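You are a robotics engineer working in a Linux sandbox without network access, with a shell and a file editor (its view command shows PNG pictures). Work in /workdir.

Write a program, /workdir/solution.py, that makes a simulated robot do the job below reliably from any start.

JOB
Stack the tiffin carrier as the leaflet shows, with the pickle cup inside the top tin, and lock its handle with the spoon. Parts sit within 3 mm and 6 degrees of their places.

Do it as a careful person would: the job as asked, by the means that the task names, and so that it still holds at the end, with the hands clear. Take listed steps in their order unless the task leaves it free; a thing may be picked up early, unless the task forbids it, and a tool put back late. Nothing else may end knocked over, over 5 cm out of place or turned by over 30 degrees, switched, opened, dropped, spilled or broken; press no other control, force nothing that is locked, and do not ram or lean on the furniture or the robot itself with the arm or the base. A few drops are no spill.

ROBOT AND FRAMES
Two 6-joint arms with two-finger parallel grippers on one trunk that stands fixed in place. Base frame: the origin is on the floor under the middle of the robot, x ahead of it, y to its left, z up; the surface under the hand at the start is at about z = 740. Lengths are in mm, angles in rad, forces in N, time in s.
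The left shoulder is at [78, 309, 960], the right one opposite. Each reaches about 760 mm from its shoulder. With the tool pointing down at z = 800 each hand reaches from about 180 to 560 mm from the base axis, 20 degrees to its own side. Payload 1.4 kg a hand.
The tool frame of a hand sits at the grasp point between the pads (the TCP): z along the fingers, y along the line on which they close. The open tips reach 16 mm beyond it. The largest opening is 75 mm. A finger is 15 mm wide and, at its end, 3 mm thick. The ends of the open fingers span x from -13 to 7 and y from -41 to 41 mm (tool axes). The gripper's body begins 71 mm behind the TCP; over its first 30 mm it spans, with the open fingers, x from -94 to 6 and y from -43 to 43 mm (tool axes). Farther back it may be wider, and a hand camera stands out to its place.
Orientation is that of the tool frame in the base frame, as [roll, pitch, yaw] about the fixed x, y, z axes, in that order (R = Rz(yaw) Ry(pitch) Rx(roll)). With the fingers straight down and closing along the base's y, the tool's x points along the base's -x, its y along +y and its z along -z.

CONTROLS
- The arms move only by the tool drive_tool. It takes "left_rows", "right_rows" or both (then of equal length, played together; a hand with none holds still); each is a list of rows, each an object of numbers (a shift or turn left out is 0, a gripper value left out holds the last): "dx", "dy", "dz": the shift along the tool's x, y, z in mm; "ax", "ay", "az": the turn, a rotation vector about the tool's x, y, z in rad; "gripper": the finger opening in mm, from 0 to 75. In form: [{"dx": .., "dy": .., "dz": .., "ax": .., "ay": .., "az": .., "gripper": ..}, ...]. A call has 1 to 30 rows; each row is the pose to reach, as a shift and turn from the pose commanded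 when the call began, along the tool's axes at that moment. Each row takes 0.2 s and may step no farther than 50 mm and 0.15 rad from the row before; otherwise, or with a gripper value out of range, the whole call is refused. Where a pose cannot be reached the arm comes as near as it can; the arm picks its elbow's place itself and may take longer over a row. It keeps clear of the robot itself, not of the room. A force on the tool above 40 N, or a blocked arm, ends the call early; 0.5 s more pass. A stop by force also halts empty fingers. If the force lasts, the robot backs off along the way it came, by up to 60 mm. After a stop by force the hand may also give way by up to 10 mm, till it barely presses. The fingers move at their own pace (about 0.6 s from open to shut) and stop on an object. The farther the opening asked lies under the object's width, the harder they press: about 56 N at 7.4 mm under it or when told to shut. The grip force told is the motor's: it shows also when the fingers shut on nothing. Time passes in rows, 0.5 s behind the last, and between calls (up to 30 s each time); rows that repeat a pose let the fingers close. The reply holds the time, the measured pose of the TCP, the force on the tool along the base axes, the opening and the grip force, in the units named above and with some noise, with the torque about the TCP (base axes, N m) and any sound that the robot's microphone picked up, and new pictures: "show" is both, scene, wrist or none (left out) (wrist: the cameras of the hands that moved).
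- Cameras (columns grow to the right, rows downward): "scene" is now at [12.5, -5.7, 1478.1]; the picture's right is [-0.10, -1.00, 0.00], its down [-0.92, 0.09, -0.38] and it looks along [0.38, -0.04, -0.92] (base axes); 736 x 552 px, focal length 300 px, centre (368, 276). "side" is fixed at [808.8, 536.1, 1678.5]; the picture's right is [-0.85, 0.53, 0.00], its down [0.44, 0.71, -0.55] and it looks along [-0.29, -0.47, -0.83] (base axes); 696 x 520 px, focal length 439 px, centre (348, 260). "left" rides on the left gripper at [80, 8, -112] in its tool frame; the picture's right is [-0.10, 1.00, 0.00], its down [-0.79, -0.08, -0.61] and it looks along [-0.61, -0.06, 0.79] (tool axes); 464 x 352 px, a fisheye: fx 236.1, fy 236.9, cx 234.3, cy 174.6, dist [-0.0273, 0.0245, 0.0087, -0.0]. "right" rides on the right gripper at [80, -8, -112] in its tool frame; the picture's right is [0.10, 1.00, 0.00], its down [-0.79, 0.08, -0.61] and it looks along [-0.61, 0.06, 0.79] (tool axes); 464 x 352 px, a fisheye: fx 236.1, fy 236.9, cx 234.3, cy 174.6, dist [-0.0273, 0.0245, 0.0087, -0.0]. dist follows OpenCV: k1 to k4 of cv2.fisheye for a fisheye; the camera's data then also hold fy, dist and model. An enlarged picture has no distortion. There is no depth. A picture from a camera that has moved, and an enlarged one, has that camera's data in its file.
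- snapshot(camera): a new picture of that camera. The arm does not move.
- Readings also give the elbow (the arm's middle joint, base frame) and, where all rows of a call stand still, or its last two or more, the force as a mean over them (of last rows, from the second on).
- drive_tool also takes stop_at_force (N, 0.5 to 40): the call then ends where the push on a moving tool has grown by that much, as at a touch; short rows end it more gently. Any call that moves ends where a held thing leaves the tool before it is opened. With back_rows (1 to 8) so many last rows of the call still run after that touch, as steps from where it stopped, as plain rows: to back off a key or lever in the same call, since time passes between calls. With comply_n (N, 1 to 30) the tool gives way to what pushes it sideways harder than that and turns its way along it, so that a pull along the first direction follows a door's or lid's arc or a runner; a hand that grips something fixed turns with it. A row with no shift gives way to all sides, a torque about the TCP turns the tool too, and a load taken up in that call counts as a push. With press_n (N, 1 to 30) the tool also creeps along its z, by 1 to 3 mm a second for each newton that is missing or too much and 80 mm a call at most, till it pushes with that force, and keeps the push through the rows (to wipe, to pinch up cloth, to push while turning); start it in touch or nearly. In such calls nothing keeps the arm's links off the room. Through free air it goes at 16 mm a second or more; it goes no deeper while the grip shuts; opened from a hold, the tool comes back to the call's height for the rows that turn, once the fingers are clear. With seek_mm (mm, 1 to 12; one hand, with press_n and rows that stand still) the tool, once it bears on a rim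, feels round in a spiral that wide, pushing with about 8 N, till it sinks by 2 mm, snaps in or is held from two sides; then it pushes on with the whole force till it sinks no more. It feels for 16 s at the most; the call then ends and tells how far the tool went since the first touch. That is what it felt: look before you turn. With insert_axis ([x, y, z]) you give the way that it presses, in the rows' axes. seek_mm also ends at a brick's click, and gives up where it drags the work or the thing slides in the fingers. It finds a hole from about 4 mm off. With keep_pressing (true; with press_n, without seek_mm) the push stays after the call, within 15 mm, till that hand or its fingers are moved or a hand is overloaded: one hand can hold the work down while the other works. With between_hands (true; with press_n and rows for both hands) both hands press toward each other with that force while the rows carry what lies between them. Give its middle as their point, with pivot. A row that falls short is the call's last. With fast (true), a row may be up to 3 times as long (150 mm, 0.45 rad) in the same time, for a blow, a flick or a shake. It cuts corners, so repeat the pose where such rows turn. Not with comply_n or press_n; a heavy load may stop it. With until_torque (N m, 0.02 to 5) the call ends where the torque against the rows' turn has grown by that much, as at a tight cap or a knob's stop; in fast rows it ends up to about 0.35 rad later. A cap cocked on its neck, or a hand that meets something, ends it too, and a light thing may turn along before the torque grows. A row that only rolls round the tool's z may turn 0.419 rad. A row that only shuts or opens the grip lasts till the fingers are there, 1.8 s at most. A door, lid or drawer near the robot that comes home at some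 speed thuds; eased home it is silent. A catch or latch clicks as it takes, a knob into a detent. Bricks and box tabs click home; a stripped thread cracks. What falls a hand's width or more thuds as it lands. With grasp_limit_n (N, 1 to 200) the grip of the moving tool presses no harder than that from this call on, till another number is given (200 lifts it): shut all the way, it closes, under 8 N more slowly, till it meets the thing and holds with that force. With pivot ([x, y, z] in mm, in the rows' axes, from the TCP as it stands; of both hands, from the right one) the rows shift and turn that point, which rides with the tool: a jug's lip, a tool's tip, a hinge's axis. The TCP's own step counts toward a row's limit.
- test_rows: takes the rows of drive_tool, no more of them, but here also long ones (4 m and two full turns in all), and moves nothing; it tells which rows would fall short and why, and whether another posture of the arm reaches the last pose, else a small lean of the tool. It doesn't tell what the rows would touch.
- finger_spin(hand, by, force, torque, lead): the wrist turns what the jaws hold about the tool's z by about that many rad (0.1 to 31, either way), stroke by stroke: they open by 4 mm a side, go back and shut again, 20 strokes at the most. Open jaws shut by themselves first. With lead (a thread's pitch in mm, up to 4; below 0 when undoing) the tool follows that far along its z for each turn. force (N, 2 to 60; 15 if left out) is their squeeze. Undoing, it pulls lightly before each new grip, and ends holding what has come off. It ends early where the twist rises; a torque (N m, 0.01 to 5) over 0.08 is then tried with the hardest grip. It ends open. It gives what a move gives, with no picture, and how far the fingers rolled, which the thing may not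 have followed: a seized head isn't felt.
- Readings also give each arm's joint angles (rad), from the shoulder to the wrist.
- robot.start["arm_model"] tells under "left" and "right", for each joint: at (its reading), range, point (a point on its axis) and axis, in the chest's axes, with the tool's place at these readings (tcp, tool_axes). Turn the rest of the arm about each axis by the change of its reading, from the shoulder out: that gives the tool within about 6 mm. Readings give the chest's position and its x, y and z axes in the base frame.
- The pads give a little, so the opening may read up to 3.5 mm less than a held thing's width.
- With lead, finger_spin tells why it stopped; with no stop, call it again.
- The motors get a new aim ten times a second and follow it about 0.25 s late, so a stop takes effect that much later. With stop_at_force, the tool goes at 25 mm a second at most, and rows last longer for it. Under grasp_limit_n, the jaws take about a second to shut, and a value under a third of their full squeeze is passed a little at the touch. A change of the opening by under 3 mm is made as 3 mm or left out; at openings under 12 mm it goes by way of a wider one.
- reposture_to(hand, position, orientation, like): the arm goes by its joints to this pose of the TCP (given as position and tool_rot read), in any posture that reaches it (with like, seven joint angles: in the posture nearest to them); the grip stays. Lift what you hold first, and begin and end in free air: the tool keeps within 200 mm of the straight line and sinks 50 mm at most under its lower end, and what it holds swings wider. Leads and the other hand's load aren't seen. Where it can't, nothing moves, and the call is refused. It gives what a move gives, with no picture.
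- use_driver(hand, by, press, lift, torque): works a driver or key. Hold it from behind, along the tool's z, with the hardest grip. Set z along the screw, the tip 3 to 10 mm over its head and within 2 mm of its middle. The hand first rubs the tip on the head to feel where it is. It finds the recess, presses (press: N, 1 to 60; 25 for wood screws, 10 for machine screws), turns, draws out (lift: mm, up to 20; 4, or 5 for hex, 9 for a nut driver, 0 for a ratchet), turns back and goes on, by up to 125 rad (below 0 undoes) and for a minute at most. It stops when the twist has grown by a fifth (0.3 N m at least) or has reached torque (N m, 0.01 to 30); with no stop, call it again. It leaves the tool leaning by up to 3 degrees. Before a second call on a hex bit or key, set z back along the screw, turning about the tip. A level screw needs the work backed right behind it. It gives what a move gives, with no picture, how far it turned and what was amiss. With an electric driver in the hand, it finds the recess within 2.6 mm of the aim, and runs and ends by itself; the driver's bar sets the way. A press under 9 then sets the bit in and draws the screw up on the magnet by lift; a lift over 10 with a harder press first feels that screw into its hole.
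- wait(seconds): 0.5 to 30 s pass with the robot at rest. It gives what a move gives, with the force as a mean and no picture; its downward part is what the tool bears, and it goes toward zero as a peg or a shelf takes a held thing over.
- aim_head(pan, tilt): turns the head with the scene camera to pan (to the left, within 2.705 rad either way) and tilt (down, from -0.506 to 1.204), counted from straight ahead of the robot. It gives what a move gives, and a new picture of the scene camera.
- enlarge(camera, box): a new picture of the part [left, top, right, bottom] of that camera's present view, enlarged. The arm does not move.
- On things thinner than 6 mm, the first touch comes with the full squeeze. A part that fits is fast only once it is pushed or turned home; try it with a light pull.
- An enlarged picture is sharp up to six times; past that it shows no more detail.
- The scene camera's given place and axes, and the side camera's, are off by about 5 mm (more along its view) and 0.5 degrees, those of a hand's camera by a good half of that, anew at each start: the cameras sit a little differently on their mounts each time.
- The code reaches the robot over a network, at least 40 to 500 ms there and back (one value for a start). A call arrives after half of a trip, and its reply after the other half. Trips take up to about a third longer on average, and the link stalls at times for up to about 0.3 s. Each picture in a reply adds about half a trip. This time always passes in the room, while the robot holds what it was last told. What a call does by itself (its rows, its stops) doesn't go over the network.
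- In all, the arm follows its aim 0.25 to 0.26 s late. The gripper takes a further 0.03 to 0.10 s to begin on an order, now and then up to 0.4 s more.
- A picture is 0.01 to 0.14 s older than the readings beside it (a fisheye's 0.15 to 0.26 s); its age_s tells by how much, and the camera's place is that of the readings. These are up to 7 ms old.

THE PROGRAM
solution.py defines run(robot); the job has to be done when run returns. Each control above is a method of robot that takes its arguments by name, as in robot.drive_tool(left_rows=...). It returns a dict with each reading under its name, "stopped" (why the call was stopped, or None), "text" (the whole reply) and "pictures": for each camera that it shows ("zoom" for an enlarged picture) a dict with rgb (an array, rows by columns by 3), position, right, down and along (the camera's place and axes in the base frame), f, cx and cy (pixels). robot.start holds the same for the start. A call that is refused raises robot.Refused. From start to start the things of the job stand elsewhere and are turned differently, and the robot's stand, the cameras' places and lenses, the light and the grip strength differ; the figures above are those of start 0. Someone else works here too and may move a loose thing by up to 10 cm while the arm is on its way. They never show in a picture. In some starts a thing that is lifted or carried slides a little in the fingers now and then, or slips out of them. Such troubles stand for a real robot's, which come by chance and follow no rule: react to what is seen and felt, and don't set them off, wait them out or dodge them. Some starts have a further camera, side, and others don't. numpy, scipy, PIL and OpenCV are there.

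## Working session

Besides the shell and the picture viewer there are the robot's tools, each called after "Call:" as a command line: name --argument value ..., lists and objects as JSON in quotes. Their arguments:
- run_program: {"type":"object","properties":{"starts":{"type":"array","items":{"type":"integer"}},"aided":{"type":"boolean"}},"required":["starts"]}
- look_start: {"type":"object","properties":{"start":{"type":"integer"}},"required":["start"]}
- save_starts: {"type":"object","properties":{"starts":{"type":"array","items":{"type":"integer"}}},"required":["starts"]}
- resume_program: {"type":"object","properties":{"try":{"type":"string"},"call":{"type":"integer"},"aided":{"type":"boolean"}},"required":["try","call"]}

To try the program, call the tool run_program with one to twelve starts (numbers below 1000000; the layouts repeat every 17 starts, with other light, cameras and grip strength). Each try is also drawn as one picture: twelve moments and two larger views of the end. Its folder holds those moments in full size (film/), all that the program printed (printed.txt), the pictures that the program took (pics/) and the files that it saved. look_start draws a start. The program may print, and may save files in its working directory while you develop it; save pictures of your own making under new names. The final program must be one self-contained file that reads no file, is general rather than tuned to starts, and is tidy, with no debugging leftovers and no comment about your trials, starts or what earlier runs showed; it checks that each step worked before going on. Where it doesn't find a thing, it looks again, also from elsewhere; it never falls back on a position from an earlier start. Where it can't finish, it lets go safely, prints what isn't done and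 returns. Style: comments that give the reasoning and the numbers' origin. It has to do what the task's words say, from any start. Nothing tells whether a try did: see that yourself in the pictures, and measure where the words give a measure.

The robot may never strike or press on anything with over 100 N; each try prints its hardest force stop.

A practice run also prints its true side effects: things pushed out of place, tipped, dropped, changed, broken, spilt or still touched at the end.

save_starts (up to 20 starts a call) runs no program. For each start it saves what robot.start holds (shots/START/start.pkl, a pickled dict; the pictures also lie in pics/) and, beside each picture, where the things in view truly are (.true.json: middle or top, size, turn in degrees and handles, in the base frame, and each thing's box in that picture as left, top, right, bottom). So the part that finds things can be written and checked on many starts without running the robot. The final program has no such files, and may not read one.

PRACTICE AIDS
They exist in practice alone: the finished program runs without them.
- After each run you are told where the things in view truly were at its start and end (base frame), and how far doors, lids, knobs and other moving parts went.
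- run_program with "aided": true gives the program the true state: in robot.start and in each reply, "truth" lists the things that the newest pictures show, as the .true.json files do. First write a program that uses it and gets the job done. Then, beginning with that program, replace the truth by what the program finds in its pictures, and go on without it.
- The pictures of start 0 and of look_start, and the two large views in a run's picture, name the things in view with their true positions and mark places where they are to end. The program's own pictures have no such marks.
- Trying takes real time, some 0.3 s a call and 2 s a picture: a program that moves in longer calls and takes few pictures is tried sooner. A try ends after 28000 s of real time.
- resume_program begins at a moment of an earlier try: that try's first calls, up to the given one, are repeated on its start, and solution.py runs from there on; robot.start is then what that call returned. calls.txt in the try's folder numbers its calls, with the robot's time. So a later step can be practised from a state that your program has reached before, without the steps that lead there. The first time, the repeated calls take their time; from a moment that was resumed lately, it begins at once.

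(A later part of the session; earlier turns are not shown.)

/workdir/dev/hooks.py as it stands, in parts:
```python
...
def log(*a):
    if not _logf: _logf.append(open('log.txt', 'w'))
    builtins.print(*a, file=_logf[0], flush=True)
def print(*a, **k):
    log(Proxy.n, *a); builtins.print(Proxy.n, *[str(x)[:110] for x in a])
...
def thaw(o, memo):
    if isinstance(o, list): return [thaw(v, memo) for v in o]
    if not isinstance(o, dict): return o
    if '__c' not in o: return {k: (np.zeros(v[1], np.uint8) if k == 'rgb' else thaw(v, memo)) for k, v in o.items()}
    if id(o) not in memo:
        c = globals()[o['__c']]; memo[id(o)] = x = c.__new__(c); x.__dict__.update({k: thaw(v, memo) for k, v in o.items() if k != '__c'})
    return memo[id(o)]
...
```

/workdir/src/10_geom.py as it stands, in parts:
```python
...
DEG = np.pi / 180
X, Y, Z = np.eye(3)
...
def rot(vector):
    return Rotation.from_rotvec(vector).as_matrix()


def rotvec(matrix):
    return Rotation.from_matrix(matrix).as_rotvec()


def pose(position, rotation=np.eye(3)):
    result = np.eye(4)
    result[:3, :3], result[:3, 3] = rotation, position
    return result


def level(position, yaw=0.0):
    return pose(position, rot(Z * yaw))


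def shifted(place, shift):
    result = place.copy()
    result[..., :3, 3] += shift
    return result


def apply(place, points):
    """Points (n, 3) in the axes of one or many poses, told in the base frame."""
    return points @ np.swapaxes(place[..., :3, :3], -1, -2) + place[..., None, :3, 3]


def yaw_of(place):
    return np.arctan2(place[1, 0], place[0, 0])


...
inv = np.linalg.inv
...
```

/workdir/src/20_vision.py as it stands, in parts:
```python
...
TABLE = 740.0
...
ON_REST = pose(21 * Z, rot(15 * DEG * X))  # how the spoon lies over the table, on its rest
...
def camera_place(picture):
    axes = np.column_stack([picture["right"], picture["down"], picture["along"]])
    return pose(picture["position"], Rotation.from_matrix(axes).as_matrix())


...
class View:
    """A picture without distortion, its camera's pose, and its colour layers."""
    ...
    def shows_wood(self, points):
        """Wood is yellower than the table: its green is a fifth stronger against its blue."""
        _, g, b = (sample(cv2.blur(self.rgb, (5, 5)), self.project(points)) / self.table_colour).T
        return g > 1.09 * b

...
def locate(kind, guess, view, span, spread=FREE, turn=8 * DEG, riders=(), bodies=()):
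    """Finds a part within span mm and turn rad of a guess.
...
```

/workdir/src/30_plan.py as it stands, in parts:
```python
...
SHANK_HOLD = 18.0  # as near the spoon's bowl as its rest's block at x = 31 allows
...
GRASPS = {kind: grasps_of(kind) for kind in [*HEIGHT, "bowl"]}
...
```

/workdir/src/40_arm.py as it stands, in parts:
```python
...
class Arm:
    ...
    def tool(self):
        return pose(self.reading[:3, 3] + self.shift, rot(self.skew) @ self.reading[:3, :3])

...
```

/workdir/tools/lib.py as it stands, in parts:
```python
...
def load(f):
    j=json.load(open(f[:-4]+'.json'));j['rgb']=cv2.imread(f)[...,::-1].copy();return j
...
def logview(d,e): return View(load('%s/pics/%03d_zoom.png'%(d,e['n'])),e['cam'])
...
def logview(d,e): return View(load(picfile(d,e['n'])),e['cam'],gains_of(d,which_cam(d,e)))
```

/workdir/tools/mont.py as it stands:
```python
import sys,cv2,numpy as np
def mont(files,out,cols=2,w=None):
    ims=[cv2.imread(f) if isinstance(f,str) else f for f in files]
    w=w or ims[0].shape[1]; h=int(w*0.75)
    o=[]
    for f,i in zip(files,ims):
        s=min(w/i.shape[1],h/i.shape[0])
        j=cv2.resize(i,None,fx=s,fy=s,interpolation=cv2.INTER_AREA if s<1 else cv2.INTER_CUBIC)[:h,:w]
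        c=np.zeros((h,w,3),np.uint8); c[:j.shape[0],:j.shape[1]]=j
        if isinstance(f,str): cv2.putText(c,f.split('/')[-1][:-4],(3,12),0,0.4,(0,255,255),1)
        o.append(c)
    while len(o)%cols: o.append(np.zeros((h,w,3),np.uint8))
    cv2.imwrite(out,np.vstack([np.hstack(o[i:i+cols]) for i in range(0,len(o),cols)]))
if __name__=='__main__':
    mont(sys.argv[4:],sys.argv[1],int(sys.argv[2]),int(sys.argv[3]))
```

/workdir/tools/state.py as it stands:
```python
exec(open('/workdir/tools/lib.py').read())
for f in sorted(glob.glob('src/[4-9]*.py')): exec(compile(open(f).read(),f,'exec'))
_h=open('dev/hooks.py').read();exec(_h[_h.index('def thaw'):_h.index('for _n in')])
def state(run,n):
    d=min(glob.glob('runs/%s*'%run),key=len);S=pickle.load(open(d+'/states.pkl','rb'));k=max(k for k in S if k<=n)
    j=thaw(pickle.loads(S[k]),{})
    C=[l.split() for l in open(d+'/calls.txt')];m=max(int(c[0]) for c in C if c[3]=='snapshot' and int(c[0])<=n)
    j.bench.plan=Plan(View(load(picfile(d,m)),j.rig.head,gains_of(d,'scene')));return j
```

```bash
cd /workdir
tail -130 runs/051_start166/calls.txt | awk '{printf "%s:%s ", $1, substr($4,1,4)}'; echo; python3 - <<'E'
import json,glob,numpy as np
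for f in sorted(glob.glob('/workdir/runs/051_start166/pics/*.json')):
    n=int(f.split('/')[-1].split('_')[0])
    if 470<n<575:
        j=json.load(open(f)); p=j.get('position') or j.get('pos')
        if p[2]<1300: print(f.split('/')[-1],np.round(p,1))
E
```

```text
490:driv 491:test 492:driv 493:test 494:driv 495:enla 496:test 497:driv 498:test 499:driv 500:test 501:driv 502:test 503:driv 504:enla 505:test 506:driv 507:driv 508:driv 509:enla 510:enla 511:snap 512:enla 513:enla 514:enla 515:enla 516:driv 517:driv 518:enla 519:enla 520:enla 521:enla 522:enla 523:driv 524:driv 525:enla 526:enla 527:enla 528:driv 529:enla 530:enla 531:snap 532:enla 533:enla 534:enla 535:enla 536:driv 537:enla 538:enla 539:enla 540:enla 541:enla 542:driv 543:driv 544:enla 545:enla 546:enla 547:driv 548:enla 549:enla 550:snap 551:enla 552:enla 553:enla 554:enla 555:driv 556:enla 557:enla 558:enla 559:enla 560:enla 561:driv 562:driv 563:enla 564:enla 565:enla 566:driv 567:enla 568:enla 569:snap 570:enla 571:enla 572:enla 573:enla 574:driv 575:enla 576:enla 577:enla 578:enla 579:enla 580:driv 581:driv 582:enla 583:enla 584:enla 585:driv 586:enla 587:enla 588:snap 589:enla 590:enla 591:enla 592:enla 593:driv 594:enla 595:enla 596:enla 597:enla 598:enla 599:driv 600:enla 601:enla 602:snap 603:enla 604:enla 605:enla 606:enla 607:driv 608:enla 609:enla 610:enla 611:enla 612:enla 613:driv 614:driv 615:enla 616:enla 617:enla 618:enla 619:driv 
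471_zoom.json [ 348.6  188.3 1072.4]
476_zoom.json [ 360.7  191.7 1049.6]
477_zoom.json [ 360.7  191.7 1049.6]
481_zoom.json [ 360.5  191.4 1050.4]
482_zoom.json [ 360.5  191.4 1050.4]
485_zoom.json [ 360.3  191.2 1037.3]
486_zoom.json [ 360.3  191.2 1037.3]
489_zoom.json [ 359.7  191.  1023. ]
490_zoom.json [ 359.7  191.  1023. ]
503_zoom.json [ 242.9 -170.   863.4]
505_zoom.json [ 231.9 -177.7  837.3]
510_zoom.json [ 223.9 -177.3  824.2]
519_zoom.json [ 220.4 -171.2  820.7]
528_zoom.json [ 215.  -165.1  820.9]
538_zoom.json [ 209.9 -158.7  821.6]
547_zoom.json [ 204.5 -153.5  821.2]
561_zoom.json [ 196.5  -49.5 1106.5]
562_zoom.json [ 196.5  -49.4 1106.5]
563_zoom.json [ 196.5  -49.4 1106.5]
564_zoom.json [ 196.5  -49.2 1106.5]
565_zoom.json [ 196.5  -49.2 1106.6]
568_zoom.json [ 195.   198.3 1108.1]
569_zoom.json [ 195.   198.3 1108.2]
570_zoom.json [ 195.   198.2 1108.2]
```

```bash
cd /workdir && cat > tools/raw.py <<'E'
# raw.py cols width RUN n n ... : plain pictures by file number -> view/a.png
import sys,glob,cv2,numpy as np
c,w=int(sys.argv[1]),int(sys.argv[2]);T=[]
for n in sys.argv[4:]:
    im=cv2.imread(glob.glob('/workdir/runs/%s/pics/%03d_*.[pj][np]g'%(sys.argv[3],int(n)))[0]);s=w/max(im.shape[:2]);im=cv2.resize(im,None,fx=s,fy=s,interpolation=cv2.INTER_AREA)
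    t=np.zeros((w,w,3),np.uint8);t[:im.shape[0],:im.shape[1]]=im[:w,:w];cv2.putText(t,n,(3,16),0,.6,(0,255,0),1);T.append(t)
T+=[0*T[0]]*(-len(T)%c);cv2.imwrite('/workdir/view/a.png',np.vstack([np.hstack(T[i:i+c]) for i in range(0,len(T),c)]))
E
python3 tools/raw.py 3 480 051_start166 503 505 510 519 528 547
```

```text
(no output)
```

View /workdir/view/a.png

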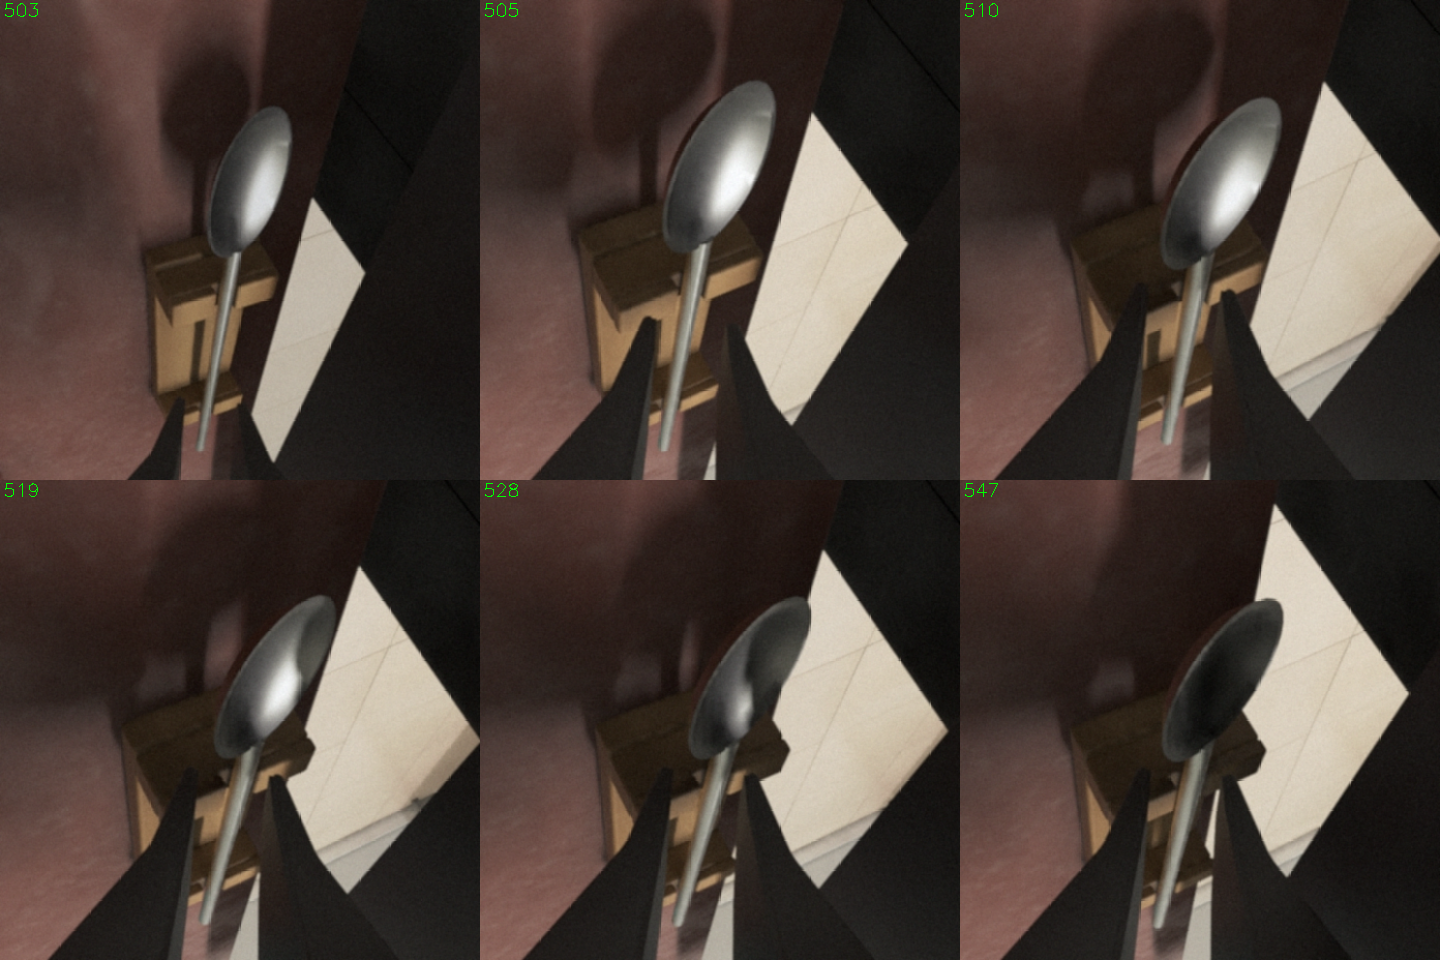

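```bash
cd /workdir; cat tools/lib.py | head -40 | cut -c1-220; cat > /tmp/t3.py <<'E'
exec(open('/workdir/tools/lib.py').read())
d='runs/051_start166'
nom=pose((80,-8,-112),Rotation.from_matrix(np.array([[0.10,1.0,0],[-0.79,0.08,-0.61],[-0.61,0.06,0.79]]).T).as_matrix())
g=level((188,3,TABLE),-93*DEG)@ON_REST
for n in (503,505,510,519,528,538,547):
    p=load(glob.glob(d+'/pics/%03d_zoom.png'%n)[0]); v=View(p,camera_place(p),np.ones(3))
    fits=[locate('spoon on table',shifted(g,Y*dy),v,36 if n==503 else 14) for dy in ((0,) if n==503 else (-10,0,10))]
    for f in fits:
        T=inv(f.place)@v.place@inv(nom)
        print(n,'%.2f'%f.share,f.place[:3,3],rotvec(rot(Z*93*DEG)@f.place[:3,:3])/DEG,'tips',apply(T,np.array([(5,7.5,16),(5,-7.5,16)])).ravel(),'lean %.0f'%(np.arcsin(-T[0,2])/DEG))
    g=max(fits,key=lambda f:f.share).place
for gr in GRASPS['spoon']:
    if len(gr.family[0])==3 and gr.lean>.3: print(round(gr.lean/DEG),[apply(gr.tool@w,np.array([(5,7.5,16),(5,-7.5,16)])).ravel() for w in gr.way_in])
E
python3 /tmp/t3.py
```

```text
import pickle,json,time,glob,sys,os
os.chdir('/workdir')
for f in sorted(glob.glob('src/[1-3]*.py')): exec(compile(open(f).read(),f,'exec'))
np.set_printoptions(precision=1,suppress=True,linewidth=190)
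sys.path.insert(0,'tools')
from mont import mont
def load(f):
    j=json.load(open(f[:-4]+'.json'));j['rgb']=cv2.imread(f)[...,::-1].copy();return j
def view_of(f):
    p=load(f);return View(p,camera_place(p),white_balance(p))
def overlay(view,kind,place,bodies=(),im=None,k=1,col=(0,255,0)):
    if im is None:
        im=np.clip(view.rgb[...,::-1]*1.2,0,255).astype(np.uint8).copy()
        if k!=1: im=cv2.resize(im,None,fx=k,fy=k,interpolation=cv2.INTER_CUBIC)
    d=Drawn(kind,place,view,bodies)
    for p,a in zip(d.pixels,d.along):
        q=lambda x:tuple(np.rint(((x+.5)*k-.5)*16).astype(int).tolist())
        cv2.line(im,q(p-a*.6),q(p+a*.6),col,1,cv2.LINE_AA,4)
    return im
def cal(kind):
    return [(P,View(load(f),C),f) for k,P,f,C in pickle.load(open('tools/cal.pkl','rb')) if k==kind]
FLAT=(50,50,.01,1e-4,1e-4,.3)
def crop(im,view,pts,k=1,m=10):
    p=view.project(pts)*k;a=np.maximum(p.min(0)-m,0).astype(int);b=(p.max(0)+m).astype(int);return im[a[1]:b[1],a[0]:b[0]]
def sharp_score(kind,C,spread=FLAT):
    s=0
    for P,v,*b in C:
        b=b[0] if b and not isinstance(b[0],str) else []
        fit=refine(kind,P,[(v,b)],spread,(1.6,1.0,.8));d=Drawn(kind,fit.place,v,b);sc=v.scale_at(d.points.mean(0))
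        o,h=find_steps(v,d,1.2*sc);s+=np.mean((h>0)/(1+(o/sc/.3)**2))
    return s/len(C)
def tune(kind,make,p,C,spread=FLAT,steps=(.6,.3,.15)):
    def ev(p):
        EDGES[kind]=lambda eye:make(eye,**p);return sharp_score(kind,C,spread)
    best=ev(p);print(round(best,3))
    for st in steps:
        for rep in range(3):
            ch=False
            for k in p:
                for sg in(1,-1):
503 0.93 [189.3  -0.2 772.8] [12.1  0.  -0.8] tips [37.1 21.5 30.5 37.1 32.8 20.5] lean 30
505 0.97 [191.7  -0.6 771.9] [11.7  0.  -1.3] tips [45.   2.1 12.1 44.9 12.9  1.7] lean 30
505 0.97 [191.7  -0.6 771.9] [11.7  0.  -1.3] tips [45.   2.1 12.1 44.9 12.9  1.7] lean 30
505 0.97 [191.7  -0.6 771.9] [11.7  0.  -1.3] tips [45.   2.1 12.1 44.9 12.9  1.7] lean 30
510 0.93 [189.5   1.5 771.2] [12.   0.1 -0.9] tips [45.5 -3.9  2.7 45.7  6.6 -8. ] lean 31
510 0.93 [189.5   1.5 771.2] [12.   0.1 -0.9] tips [45.5 -3.9  2.7 45.7  6.6 -8. ] lean 31
510 0.93 [189.5   1.5 771.2] [12.   0.1 -0.9] tips [45.5 -3.9  2.7 45.7  6.6 -8. ] lean 31
519 0.94 [183.7   8.1 770.8] [12.2  0.1 -0.8] tips [46.  -4.5  2.2 45.7  6.1 -8.4] lean 31
519 0.94 [183.7   8.1 770.8] [12.2  0.1 -0.8] tips [46.  -4.5  2.2 45.7  6.1 -8.4] lean 31
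519 0.94 [183.7   8.1 770.8] [12.2  0.1 -0.8] tips [46.  -4.5  2.2 45.7  6.1 -8.4] lean 31
528 0.85 [179.   14.7 770.6] [12.6  0.1 -1.1] tips [46.7 -4.6  2.3 46.3  6.  -8.3] lean 31
528 0.85 [179.   14.7 770.6] [12.6  0.1 -1.1] tips [46.7 -4.6  2.3 46.3  6.  -8.3] lean 31
528 0.85 [179.   14.8 770.6] [12.6  0.1 -1.1] tips [46.7 -4.6  2.3 46.3  6.  -8.3] lean 31
538 0.80 [175.1  21.6 770.7] [12.7  0.2 -1.7] tips [47.3 -4.7  2.5 46.9  5.8 -8.2] lean 31
538 0.80 [175.1  21.7 770.7] [12.7  0.2 -1.7] tips [47.3 -4.7  2.5 46.9  5.8 -8.2] lean 31
538 0.80 [175.1  21.7 770.7] [12.7  0.2 -1.7] tips [47.3 -4.7  2.5 46.9  5.8 -8.2] lean 31
547 0.79 [172.3  27.1 770.9] [12.7  0.2 -1.9] tips [46.8 -5.1  2.4 46.6  5.4 -8.3] lean 31
547 0.79 [172.3  27.  770.9] [12.7  0.1 -1.9] tips [46.7 -5.1  2.4 46.5  5.4 -8.3] lean 31
547 0.79 [172.2  27.2 770.8] [12.7  0.2 -1.9] tips [46.9 -5.1  2.5 46.7  5.4 -8.3] lean 31
20 [array([34.5,  4.9, 47.3, 34.5, 19.4, 43.5]), array([22.9, -3.4, 16.4, 22.9, 11.1, 12.5]), array([22.9, -8.4, -2.4, 22.9,  6.1, -6.3])]
20 [array([32.9, 27.9, 38.5, 32.9, 38.5, 27.9]), array([21.3,  5.3, 15.9, 21.3, 15.9,  5.3]), array([21.3, -8.5,  2.1, 21.3,  2.1, -8.5])]
20 [array([32.6, 32.7, 34.6, 32.6, 41.9, 22.7]), array([20.9,  7.3, 15.1, 20.9, 16.5,  3.2]), array([20.9, -8.1,  3.2, 20.9,  1. , -8.7])]
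30 [array([39.1,  4.9, 47.3, 39.1, 19.4, 43.5]), array([20.6, -3.4, 16.4, 20.6, 11.1, 12.5]), array([20.6, -8.4, -2.4, 20.6,  6.1, -6.3])]
30 [array([36.5, 27.9, 38.5, 36.5, 38.5, 27.9]), array([18. ,  5.3, 15.9, 18. , 15.9,  5.3]), array([18. , -8.5,  2.1, 18. ,  2.1, -8.5])]
30 [array([35.9, 32.7, 34.6, 35.9, 41.9, 22.7]), array([17.4,  7.3, 15.1, 17.4, 16.5,  3.2]), array([17.4, -8.1,  3.2, 17.4,  1. , -8.7])]
```

```bash
cd /workdir
cat > tools/t_pb.py <<'E'
exec(open('/workdir/tools/state.py').read())
rows=[]
for d in sorted(glob.glob('runs/0[45][0-9]*')):
    if d[5:8] in ('040','042','047','049') or not os.path.exists(d+'/log.pkl'): continue
    L=[e for e in pickle.load(open(d+'/log.pkl','rb')) if e['who']=='sight_part' and e['kind']=='spoon on table' and e['a'][0]>20]
    if not L: continue
    S=pickle.load(open(d+'/states.pkl','rb')); j=thaw(pickle.loads(S[max(S)]),{})
    best={}
    for e in L:
        if e['share']>best.get(e['n'],{'share':.6})['share']: best[e['n']]=e
    for k,e in enumerate(best.values()):
        v=logview(d,e); P=e['fit']; flat=level(P[:3,3],yaw_of(P)); h=e['guess'][2,3]-TABLE
        xs=np.arange(-40,120,2.)
        W=np.array([v.shows_wood(apply(flat,np.c_[xs,0*xs+y,0*xs-21])) for y in range(-16,17,4)]).mean(0)
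        step=np.array([W[i-12:i].mean()-W[i:i+12].mean() for i in range(12,len(xs)-12)])
        T={t['name']:t for t in e['truth'] or []}; tr=''
        if 'spoon rest' in T and 'locking spoon' in T:
            s,r=T['locking spoon'],T['spoon rest']; q=(np.array(r['centre'])-s['centre'])@rot(Z*s['yaw']*DEG); tr='true %.0f across %.0f z%.0f'%(q[0]+49,q[1],s['centre'][2])
        along=apply(inv(j.bench.rest[0].place)@e['guess'],SHANK_HOLD*X[None])[0,0]
        rows.append((k,d[5:],e['n'],along,xs[12+step.argmax()]-1,step.max(),tr))
F=[r for r in rows if r[0]==0]; A=np.array([r[3:6] for r in F])
print(len(F),'along',np.percentile(A[:,0],[0,5,50,95,100]),'edge',np.percentile(A[:,1],[0,5,50,95,100]),'step',100*np.percentile(A[:,2],[0,5,50,95,100]))
for r in rows:
    if r[0] or abs(r[4]-44)>6 or r[3]>27: print(*r[:3],'along %.0f edge %.0f step %.2f'%r[3:6],r[6])
E
timeout 550 python3 tools/t_pb.py | cut -c1-110 | head -60; cat tools/t_end.py | head -20
```

```text
70 along [13.8 17.4 23.4 29.7 32.5] edge [39. 45. 47. 47. 49.] step [56.5 62.4 75.9 85.7 88. ]
1 043_start81 480 along 25 edge 47 step 0.62 true 44 across 1 z761
2 043_start81 501 along 22 edge 47 step 0.72 true 44 across 1 z761
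0 043_start95 460 along 28 edge 41 step 0.75 true 44 across 0 z761
1 044_start103 496 along 19 edge 49 step 0.73 true 45 across 2 z763
0 044_start106 518 along 30 edge 47 step 0.85 true 44 across 0 z761
1 044_start110 543 along 21 edge 47 step 0.71 true 43 across 3 z763
2 044_start110 575 along 33 edge 49 step 0.62 true 43 across 3 z763
0 045_start112 431 along 29 edge 43 step 0.70 true 44 across 0 z761
0 045_start120 448 along 33 edge 45 step 0.79 true 43 across 0 z761
0 046_start121 444 along 28 edge 47 step 0.66 true 44 across 1 z761
0 046_start124 605 along 28 edge 45 step 0.73 true 44 across 1 z761
0 046_start129 459 along 31 edge 39 step 0.69 true 44 across 0 z761
0 048_start133 444 along 27 edge 47 step 0.69 true 43 across 0 z761
1 048_start133 462 along 35 edge 43 step 0.80 true 35 across 1 z761
1 048_start134 583 along 16 edge 45 step 0.87 true 44 across -0 z761
2 048_start134 621 along 236 edge -17 step 0.00 true 250 across -321 z743
1 048_start135 543 along 53 edge 91 step 0.03 true 15 across -39 z743
1 048_start136 549 along 25 edge 43 step 0.64 true 44 across 0 z761
1 048_start137 493 along 60 edge 11 step 0.83 true 9 across -2 z763
1 048_start138 518 along 64 edge 5 step 0.65 true 1 across 6 z765
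1 048_start139 495 along 23 edge 45 step 0.73 true 41 across 1 z761
1 048_start140 443 along 26 edge 47 step 0.80 true 44 across -5 z765
1 048_start141 511 along 20 edge 45 step 0.75 true 46 across -0 z761
0 048_start142 513 along 28 edge 45 step 0.82 true 44 across 1 z761
1 048_start142 531 along 23 edge 49 step 0.51 true 49 across -16 z765
2 048_start142 599 along 23 edge 47 step 0.41 true 48 across -17 z765
3 048_start142 664 along 22 edge 49 step 0.50 true 50 across -16 z765
1 048_start143 467 along 66 edge 1 step 0.80 true -1 across -0 z761
1 048_start144 586 along 29 edge 47 step 0.60 true 43 across 1 z761
2 048_start144 619 along 32 edge 47 step 0.69 true 43 across 1 z761
0 050_start160 447 along 28 edge 45 step 0.81 
0 050_start161 496 along 30 edge 47 step 0.65 
1 050_start161 577 along 26 edge 47 step 0.69 
exec(open('/workdir/tools/state.py').read())
import re,collections
np.set_printoptions(precision=2)
S=collections.defaultdict(list);T=collections.defaultdict(list)
for d in sorted(glob.glob('runs/'+sys.argv[1]+'*')):
    txt=open(d+'/log.txt').read()
    for m in re.finditer(r'SEATED\? \d+ (\d) (\w+) \[(.*?)\] \[(.*?)\]\n +-> True',txt): S[int(m[1]),m[2]].append(np.array((m[3]+' '+m[4]).split(),float))
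    L=[e for e in pickle.load(open(d+'/log.pkl','rb')) if e.get('truth')]
    if not L: continue
    tr=L[-1]['truth'];f=[t for t in tr if t['name']=='tiffin frame'][0]
    P=sorted((t for t in tr if norm(np.subtract(t['centre'][:2],f['centre'][:2]))<30 and t is not f),key=lambda t:t['centre'][2])
    for t in P: T[round(t['centre'][2]/6)*6,t['name']].append(np.r_[np.subtract(t['centre'][:2],f['centre'][:2]),(t['yaw']-f['yaw']+90)%180-90,t['tilt']])
for k,v in S.items(): print(k,'est mean',np.mean(v,0),'sd',np.std(v,0))
for k,v in sorted(T.items()): print(k,len(v),'true mean',np.mean(v,0),'max',np.abs(v).max(0))
```

```bash
cd /workdir; wc -l src/*.py; cat mk.sh; cat tools/t_pb.py
```

```text
   194 src/10_geom.py
   607 src/20_vision.py
   371 src/30_plan.py
   246 src/40_arm.py
   338 src/50_bench.py
   698 src/60_job.py
  2454 total
#!/bin/bash
# mk.sh [extra dev files]: solution.py = src + dev hooks (+extras); mk.sh final: src only
cd /workdir
if [ "$1" = final ]; then cat src/*.py > solution.py; else cat src/*.py dev/hooks.py "$@" > solution.py; fi
python3 -c "import solution"
exec(open('/workdir/tools/state.py').read())
rows=[]
for d in sorted(glob.glob('runs/0[45][0-9]*')):
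    if d[5:8] in ('040','042','047','049') or not os.path.exists(d+'/log.pkl'): continue
    L=[e for e in pickle.load(open(d+'/log.pkl','rb')) if e['who']=='sight_part' and e['kind']=='spoon on table' and e['a'][0]>20]
    if not L: continue
    S=pickle.load(open(d+'/states.pkl','rb')); j=thaw(pickle.loads(S[max(S)]),{})
    best={}
    for e in L:
        if e['share']>best.get(e['n'],{'share':.6})['share']: best[e['n']]=e
    for k,e in enumerate(best.values()):
        v=logview(d,e); P=e['fit']; flat=level(P[:3,3],yaw_of(P)); h=e['guess'][2,3]-TABLE
        xs=np.arange(-40,120,2.)
        W=np.array([v.shows_wood(apply(flat,np.c_[xs,0*xs+y,0*xs-21])) for y in range(-16,17,4)]).mean(0)
        step=np.array([W[i-12:i].mean()-W[i:i+12].mean() for i in range(12,len(xs)-12)])
        T={t['name']:t for t in e['truth'] or []}; tr=''
        if 'spoon rest' in T and 'locking spoon' in T:
            s,r=T['locking spoon'],T['spoon rest']; q=(np.array(r['centre'])-s['centre'])@rot(Z*s['yaw']*DEG); tr='true %.0f across %.0f z%.0f'%(q[0]+49,q[1],s['centre'][2])
        along=apply(inv(j.bench.rest[0].place)@e['guess'],SHANK_HOLD*X[None])[0,0]
        rows.append((k,d[5:],e['n'],along,xs[12+step.argmax()]-1,step.max(),tr))
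F=[r for r in rows if r[0]==0]; A=np.array([r[3:6] for r in F])
print(len(F),'along',np.percentile(A[:,0],[0,5,50,95,100]),'edge',np.percentile(A[:,1],[0,5,50,95,100]),'step',100*np.percentile(A[:,2],[0,5,50,95,100]))
for r in rows:
    if r[0] or abs(r[4]-44)>6 or r[3]>27: print(*r[:3],'along %.0f edge %.0f step %.2f'%r[3:6],r[6])
```

```bash
cd /workdir; cat src/50_bench.py
```

```text
# ------------------------------------------------------------------- bench
# The leaflet's steps, each with the height of the seated part's foot over the table.

LAYERS = [("tin", 5.0), ("lid", 35.3), ("tin", 51.4), ("lid", 81.7), ("tin", 97.8),
          ("cup", 102.5), ("lid", 128.1), ("handle", 148.1)]
# The spoon lies on the windows' sills; the leaflet shows its shank centred on the stack.
SPOON_SEAT = pose((20, 0, SILL + SHANK_RADIUS))
PLATE = corners((35, 0, 850), (128, 445, 0))  # hides the table's near edge from the head


def hanging(pitch):
    """From its seat, the spoon with its bowl sunk till the first window's top holds it."""
    corner = np.array([POST_X - 1.5, 0, SILL + WINDOW]) - SPOON_SEAT[:3, 3]
    return pose(corner, rot(pitch * Y)) @ pose((-corner[0], 0, -SHANK_RADIUS))


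def settled(place):
    """The pose of the spoon in the posts, with its roll put right.

    The bowl's underside adds to its outline, so the head reads the roll a little high. The shank
    lies on one of its twelve flats, unless it is level and leans on the windows' sides.
    """
    roll = 0.88 * roll_of(place) - DEG
    off_flat = wrap(roll - 15 * DEG, 30 * DEG)
    if abs(off_flat) < 2.5 * DEG or abs(place[2, 0]) > 5 * DEG:
        roll -= off_flat
    return rolled(place, roll - roll_of(place))


class Part:
    def __init__(self, kind, place):
        self.kind, self.place = kind, place

    @property
    def body(self):
        return apply(self.place, part_body(self.kind))

    @property
    def out_from_plate(self):
        """The shift that it needs in order to rise past the robot's plate."""
        return X * max(PLATE_FRONT + 37 - self.body[:, 0].min(), 0) / 2

    def distance(self, place):
        return norm(self.place[:2, 3] - place[:2, 3])


class Bench:
    """What is known of the table: where the parts are, and what the arms must keep off."""

    def __init__(self, rig):
        self.rig = rig
        self.frame, self.loose = None, []
        self.layers = []  # the seated parts, in the frame's axes
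        self.plan = Plan(rig.overview())
        self.table = self.plan.table_bounds()
        if self.table is None:
            raise Setback("the table isn't in view")
        # Walls may stand just beyond the table's edges.
        _, far, right, left = self.table
        self.fixtures = ROBOT + [block(far + 30, 2000, -2000, 2000, 0, 2000),
                                 block(-500, 2000, -2000, right - 40, 0, 2000),
                                 block(-500, 2000, left + 40, 2000, 0, 2000)]
        self.rest = []  # the spoon's rest, taken to be under the spoon where that is first seen

    @property
    def stack(self):
        return [Part(part.kind, self.frame.place @ part.place) for part in self.layers]

    def solids(self, without=None):
        """Obstacles: everything but one part."""
        parts = [part for part in [self.frame, *self.stack, *self.loose]
                 if part not in (None, without)]
        rest = [] if without and without.kind == "spoon" else self.rest
        return self.fixtures + rest + [solid for part in parts
                                       for solid in part_solids(part.kind, part.place)]

    def stack_body(self, layers):
        """In the frame's axes, what so many layers hide of it; its posts stand outside them."""
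        tops = [z + HEIGHT[kind] for kind, z in LAYERS[:layers] if kind in ("tin", "lid")]
        return [drum(RADIUS["tin"] + 0.5, 8, max(tops))] if tops else []

    def hiders(self, part):
        """In the part's axes, the bodies of the stack that may stand in front of it."""
        if part is self.frame:
            return self.stack_body(len(self.layers))
        if part.kind != "spoon" or part.place[2, 3] < TABLE + 100:
            return []
        bodies = [corners((x, 0, 165), (2, 7.5, 12)) for x in (-POST_X, POST_X)]
        bodies += [corners((0, 0, 190), (10, 33, 5)), corners((0, -28, 172), (10, 5, 19))]  # arch
        return [apply(inv(part.place) @ self.frame.place, body) for body in bodies]

    def tin_round(self, part):
        """The stacked tin in which this lid or cup has its foot, or None."""
        return next((tin for tin in self.stack if tin.kind == "tin" and part.kind in ROUND
                     and tin.distance(part.place) < 40
                     and 0 < part.place[2, 3] - tin.place[2, 3] < HEIGHT["tin"]), None)

    def model(self, part, close=False):
        """Which edges a part shows depends on what is round it, and on how close the camera is."""
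        low = part.place[2, 3] < TABLE + 45
        if part.kind == "spoon" and low and close:
            return "spoon on table"
        if part.kind == "tin" and low and not close and self.frame.distance(part.place) < 30:
            return "tin on frame"
        return part.kind + " in tin" * bool(self.tin_round(part))

    def examine(self, kind, guess, span=22, spread=STANDING, turn=None, riders=(), camera="scene"):
        """A close look at what may be a part."""
        view = self.rig.enlarged(camera, Part(kind, guess).body, span + 14)
        turn = turn or (90 * DEG if kind in ("tin", "frame") else 8 * DEG)
        close, lying = camera != "scene", np.eye(4)
        model = self.model(Part(kind, guess), close)
        search = view, span, spread, turn, riders, [] if close else [PLATE]
        if kind == "spoon":
            beside = np.array(list(itertools.product(range(-35, 26, 12), (-11, 11), [-8])))
            on_rest = view.shows_wood(apply(guess, beside)).mean() > 0.2  # one side may be hidden
            lying = ON_REST if on_rest else OFF_REST
            fit = Fit(guess)
            for end in (0, np.pi):  # with its bowl on edge, its ends look much alike
                if fit.share < 0.8:
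                    place = standing(kind, spun(guess, end), view.eye, lying=lying)
                    fit = likeliest([fit, locate_rolled(model, place, *search)])
            fit.place = rolled(fit.place, roll_of(lying) - roll_of(fit.place))  # as grasps expect
        else:
            fit = locate(model, guess, *search)
        if close:  # a hand's height and tilt are less sure than the table's
            fit.place = standing(kind, fit.place, view.eye, lying=lying)
        if kind in ("tin", "lid"):  # their rims are alike, so the colour inside has to agree
            inside = view.project(apply(fit.place, ring(35, HEIGHT[kind], 0)[:, :3]))
            red, green, _ = np.median(sample(view.rgb, inside), axis=0)
            if (green > 1.45 * red) != (kind == "lid"):  # a lid's is twice as strong
                return Fit(guess)
        return fit

    def first_survey(self):
        """Finds the parts and tall things, and corrects the head camera's pose by them.

        The frame's posts show its tilt, and the parts' feet its height.
        """
        self.find_frame(UNLEVELLED)
        self.find_loose(UNLEVELLED)
        eye = self.rig.head[:3, 3]
        fix = pose(eye, turn_onto(self.frame.place[:3, 2], Z)) @ pose(-eye)
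        feet = [(fix @ part.place)[2, 3] for part in [self.frame, *self.loose]
                if part.kind in ("frame", "tin", "lid")]
        fix = shifted(fix, Z * (TABLE - np.median(feet)))
        self.rig.head = self.plan.view.place = fix @ self.rig.head
        for part in [self.frame, *self.loose]:
            part.place = standing(part.kind, fix @ part.place, self.rig.head[:3, 3])
        for near, _, right, left in self.plan.tall_things(self.table):
            self.fixtures.append(block(near, 2000, right, left, TABLE, TABLE + 280))

    def find_loose(self, spread=STANDING):
        """Looks over the table; a part that lies where it was known to isn't examined anew."""
        self.plan = Plan(self.rig.overview())
        known, self.loose = self.loose, []
        wanted = [kind for kind, _ in LAYERS[len(self.layers):]] + ["spoon"]
        guesses = {kind: self.plan.candidates(kind, wanted.count(kind) + 3)
                   for kind in ("lid", "tin", "handle", "cup", "spoon") if kind in wanted}
        self.loose = [part for part in known
                      if any(part.distance(guess) < 9 for guess in guesses.get(part.kind, ()))]
        for kind in guesses:
            for guess in guesses[kind]:
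                if (len(self.parts_of(kind)) < wanted.count(kind)
                        and not self.behind_stack(guess)
                        and all(part.distance(guess) > 30 for part in self.loose)):
                    fit = self.examine(kind, guess, spread=spread)
                    if convincing(kind, fit):
                        self.loose.append(Part(kind, fit.place))
        for part in known:  # one that shows nowhere else may just be hidden
            if (len(self.parts_of(part.kind)) < wanted.count(part.kind)
                    and all(other.distance(part.place) > 30 for other in self.loose)):
                self.loose.append(part)
        self.note_rest()

    def find_under(self, hand, kind):
        """Looks for a part on the table under a hand's camera."""
        x, y, _ = self.rig.camera(hand)[:3, 3]
        plan = Plan(self.rig.enlarged(hand, corners((x + 70, y, TABLE), (110, 330, 0)), 0))
        for guess in plan.candidates(kind, 3):
            fit = self.examine(kind, guess, spread=FREE, camera=hand)
            if convincing(kind, fit) and self.frame.distance(fit.place) > 60:
                self.loose.append(Part(kind, fit.place))
                break
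        self.note_rest()

    def behind_stack(self, place):
        view = self.plan.view
        bodies = self.stack_body(len(self.layers)) + [drum(RADIUS["frame"], 0, 8)]
        return view.covered(view.project(place[None, :3, 3]),
                            [apply(self.frame.place, body) for body in bodies])[0]

    def note_rest(self):
        for spoon in self.parts_of("spoon"):
            self.rest = self.rest or [Solid(spoon.place, (-5, 0, -9), (50, 20, 12))]

    def past_block(self, spoon):
        """How far toward the bowl the hold has to go, if it has slid over a block of the rest."""
        for rest in self.rest:
            along, across, _ = apply(inv(rest.place) @ spoon.place, SHANK_HOLD * X[None])[0]
            if abs(across) < 28 and 29 < abs(along) < 61:
                return (61 if along > 0 else -25) - along
        return 0.0

    def parts_of(self, kind):
        return [part for part in self.loose if part.kind == kind]

    def forget(self, part):
        self.loose = [other for other in self.loose if other is not part]

    def find_frame(self, spread=UPRIGHT):
        """Finds the frame; of its two like poses, that whose y points away from the head."""
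        riders = self.stack_body(len(self.layers) + 1) if self.frame else []
        best = self.frame and self.examine("frame", self.frame.place, 20, spread, 30 * DEG, riders)
        if not best or best.share < 0.62:
            # It is new to us or has been moved: whatever tops it shows where to look.
            self.plan = Plan(self.rig.overview())
            tops = [("frame", 0.0)] + [layer for layer in LAYERS[:len(self.layers) + 1]
                                       if layer[0] in ("tin", "lid")]
            for kind, lift in tops[-2:] if self.frame else tops[:1]:
                for guess in self.plan.candidates(kind, 5, lift):
                    if not best or best.share < 0.8:
                        fit = self.examine("frame", shifted(guess, -Z * lift), 22, spread,
                                           riders=riders)
                        best = fit if not best or fit.seen > best.seen else best
        if not best or not best.good:
            raise Setback("the frame isn't in view")
        place = matched("frame", best.place, self.facing_head(best.place[:3, 3]))
        self.frame = self.frame or Part("frame", place)
        self.frame.place = place

    def with_frame(self, place):
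        """A function that tells where this pose has got to, if it goes with the frame."""
        in_frame = inv(self.frame.place) @ place
        return lambda: self.frame.place @ in_frame

    def facing_head(self, spot):
        x, y, _ = spot - self.rig.head[:3, 3]
        return level(spot, np.arctan2(y, x) - np.pi / 2)

    def seat(self):
        """Where the next layer belongs. A tin has some play, and its lid and cup go by it."""
        kind, z = LAYERS[len(self.layers)]
        tins = [part.place[:3, 3] * [1, 1, 0] for part in self.layers if part.kind == "tin"]
        play = tins[-1] * {"lid": 1, "cup": 0.5}.get(kind, 0) if tins else 0 * Z
        return self.frame.place @ pose(play + Z * z)

    def next_layer(self):
        """The next layer's part if it is on the stack, well seated or not; else None."""
        kind, seat = LAYERS[len(self.layers)][0], self.seat()
        span, spread = (32, spreads(50, 1, 1, 1)) if kind == "cup" else (15, FREE)
        for lift in (0,) if kind == "cup" else (0, 22):
            fit = self.examine(kind, shifted(seat, Z * lift), span, spread, 20 * DEG)
            if (fit.share > 0.6 and self.frame.distance(fit.place) < span
                    and fit.place[2, 3] > seat[2, 3] - 8):
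                return Part(kind, matched(kind, fit.place, seat))
        return None

    def accept(self, part):
        """Counts the next layer's part as stacked if it is well within 3 mm and 6 degrees."""
        seat = self.seat()
        shift, turn = offset(seat, part.place)
        # Distance is what the camera judges worst, so the place is taken at the seat's height.
        place = standing(part.kind, part.place, self.rig.head[:3, 3], seat[2, 3])
        # Only the cup is free to stand off centre; what is down and level is held by its seat.
        seated = (norm(offset(seat, place)[0]) < (1.8 if part.kind == "cup" else 3.8)
                  and shift[2] < (5 if part.kind == "handle" else 2.5)  # black looks 2 mm nearer
                  and norm(turn[:2]) < (2.5 if part.kind == "handle" else 1.6) * DEG)
        if seated:
            self.layers.append(Part(part.kind, inv(self.frame.place) @ place))
        return seated

    def cup_has_slid(self):
        """If the cup is on top, looks whether it is still in place; if not, it is next again."""
        if not self.layers or self.layers[-1].kind != "cup":
            return False
        self.layers.pop()
        cup = self.next_layer()
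        return not (cup and self.accept(cup))

    def spoon_seat(self):
        return self.frame.place @ SPOON_SEAT

    def spoon_in_posts(self):
        """The spoon if it is in a post's window, home or not; else None."""
        seat, best = self.spoon_seat(), Fit(None)
        # Through one window only, it hangs over the handle's end, and may tip the handle too.
        lies = [(seat @ pose(short * X), spreads(50, 0.3, 0.3, 5, roll=8)) for short in (3, 27)]
        lies += [(seat @ hanging(pitch * DEG) @ pose(short * X), spreads(50, 2, 3, 5, roll=8))
                 for pitch in (17, 26) for short in (45, 68)]
        view = self.rig.enlarged("scene", np.vstack([Part("spoon", g).body for g, _ in lies]), 15)
        for rolls in ((-15, 0, 15), (-45, 45), (-75, 75)):  # the likeliest first
            for (guess, spread), roll in itertools.product(lies, rolls):
                bodies = [apply(guess, body) for body in self.hiders(Part("spoon", guess))]
                guess = rolled(guess, roll * DEG)
                fit = locate("spoon", guess, view, 18, spread, 10 * DEG, bodies=bodies)
                guess = guess @ pose((inv(guess) @ fit.place)[0, 3] * X)  # slid through the window
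                fit = refine(fit.place, [("spoon", view, bodies)], spread, (1.6, 1.0, 0.8), guess)
                best = fit if fit.seen > best.seen and fit.place[2, 2] > 0 else best
            if best.share > 0.8:
                break
        return Part("spoon", settled(best.place)) if convincing("spoon", best) else None

    def free_spots(self, part, keep_off):
        """Places of bare table with room for the part, 190 mm or more from keep_off."""
        room = norm(part_body(part.kind)[:, :2]).max() + 22
        spots = np.stack(np.meshgrid(Plan.XS, Plan.YS, [TABLE], indexing="ij"), -1)[::6, ::6, 0]
        x, y = spots[..., 0], spots[..., 1]
        # A tin's wall mirrors the table and passes for it, so the known parts are kept off too.
        free = np.minimum.reduce([self.plan.free_radius()[::6, ::6]] + [
            solid.distance(spots) for other in [self.frame, *self.loose] if other is not part
            for solid in part_solids(other.kind, other.place)])
        return spots[(250 < x) & (x < 620) & (abs(y) < 640)
                     & (norm(spots[..., :2] - keep_off[:2, 3]) > 190)
                     & ((free > room) | (norm(spots[..., :2] - part.place[:2, 3]) < 13))]


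def convincing(kind, fit):
    """Other things pass for a rim far more easily than for the handle or the spoon."""
    return fit.share > {"handle": 0.48, "spoon": 0.55}.get(kind, 0.68) and fit.seen > 0.45


def standing(kind, place, eye, floor=TABLE, lying=None):
    """The pose slid along the line of sight till the part stands level on a floor."""
    if lying is None:
        lying = np.eye(4) if kind != "spoon" else ON_REST if place[2, 3] > TABLE + 10 else OFF_REST
    rim = Z * HEIGHT[kind] * (kind in RADIUS)
    middle = apply(place, rim[None])[0]
    middle += (middle - eye) * (floor + lying[2, 3] - place[2, 3]) / (middle - eye)[2]
    return level((*middle[:2], floor), yaw_of(place)) @ lying


def matched(kind, place, other):
    """Of the poses that look alike by the part's symmetry, the one turned most like other."""
    turn = wrap(yaw_of(other) - yaw_of(place))
    return spun(place, turn if kind in ROUND else np.round(turn / np.pi) * np.pi)
```

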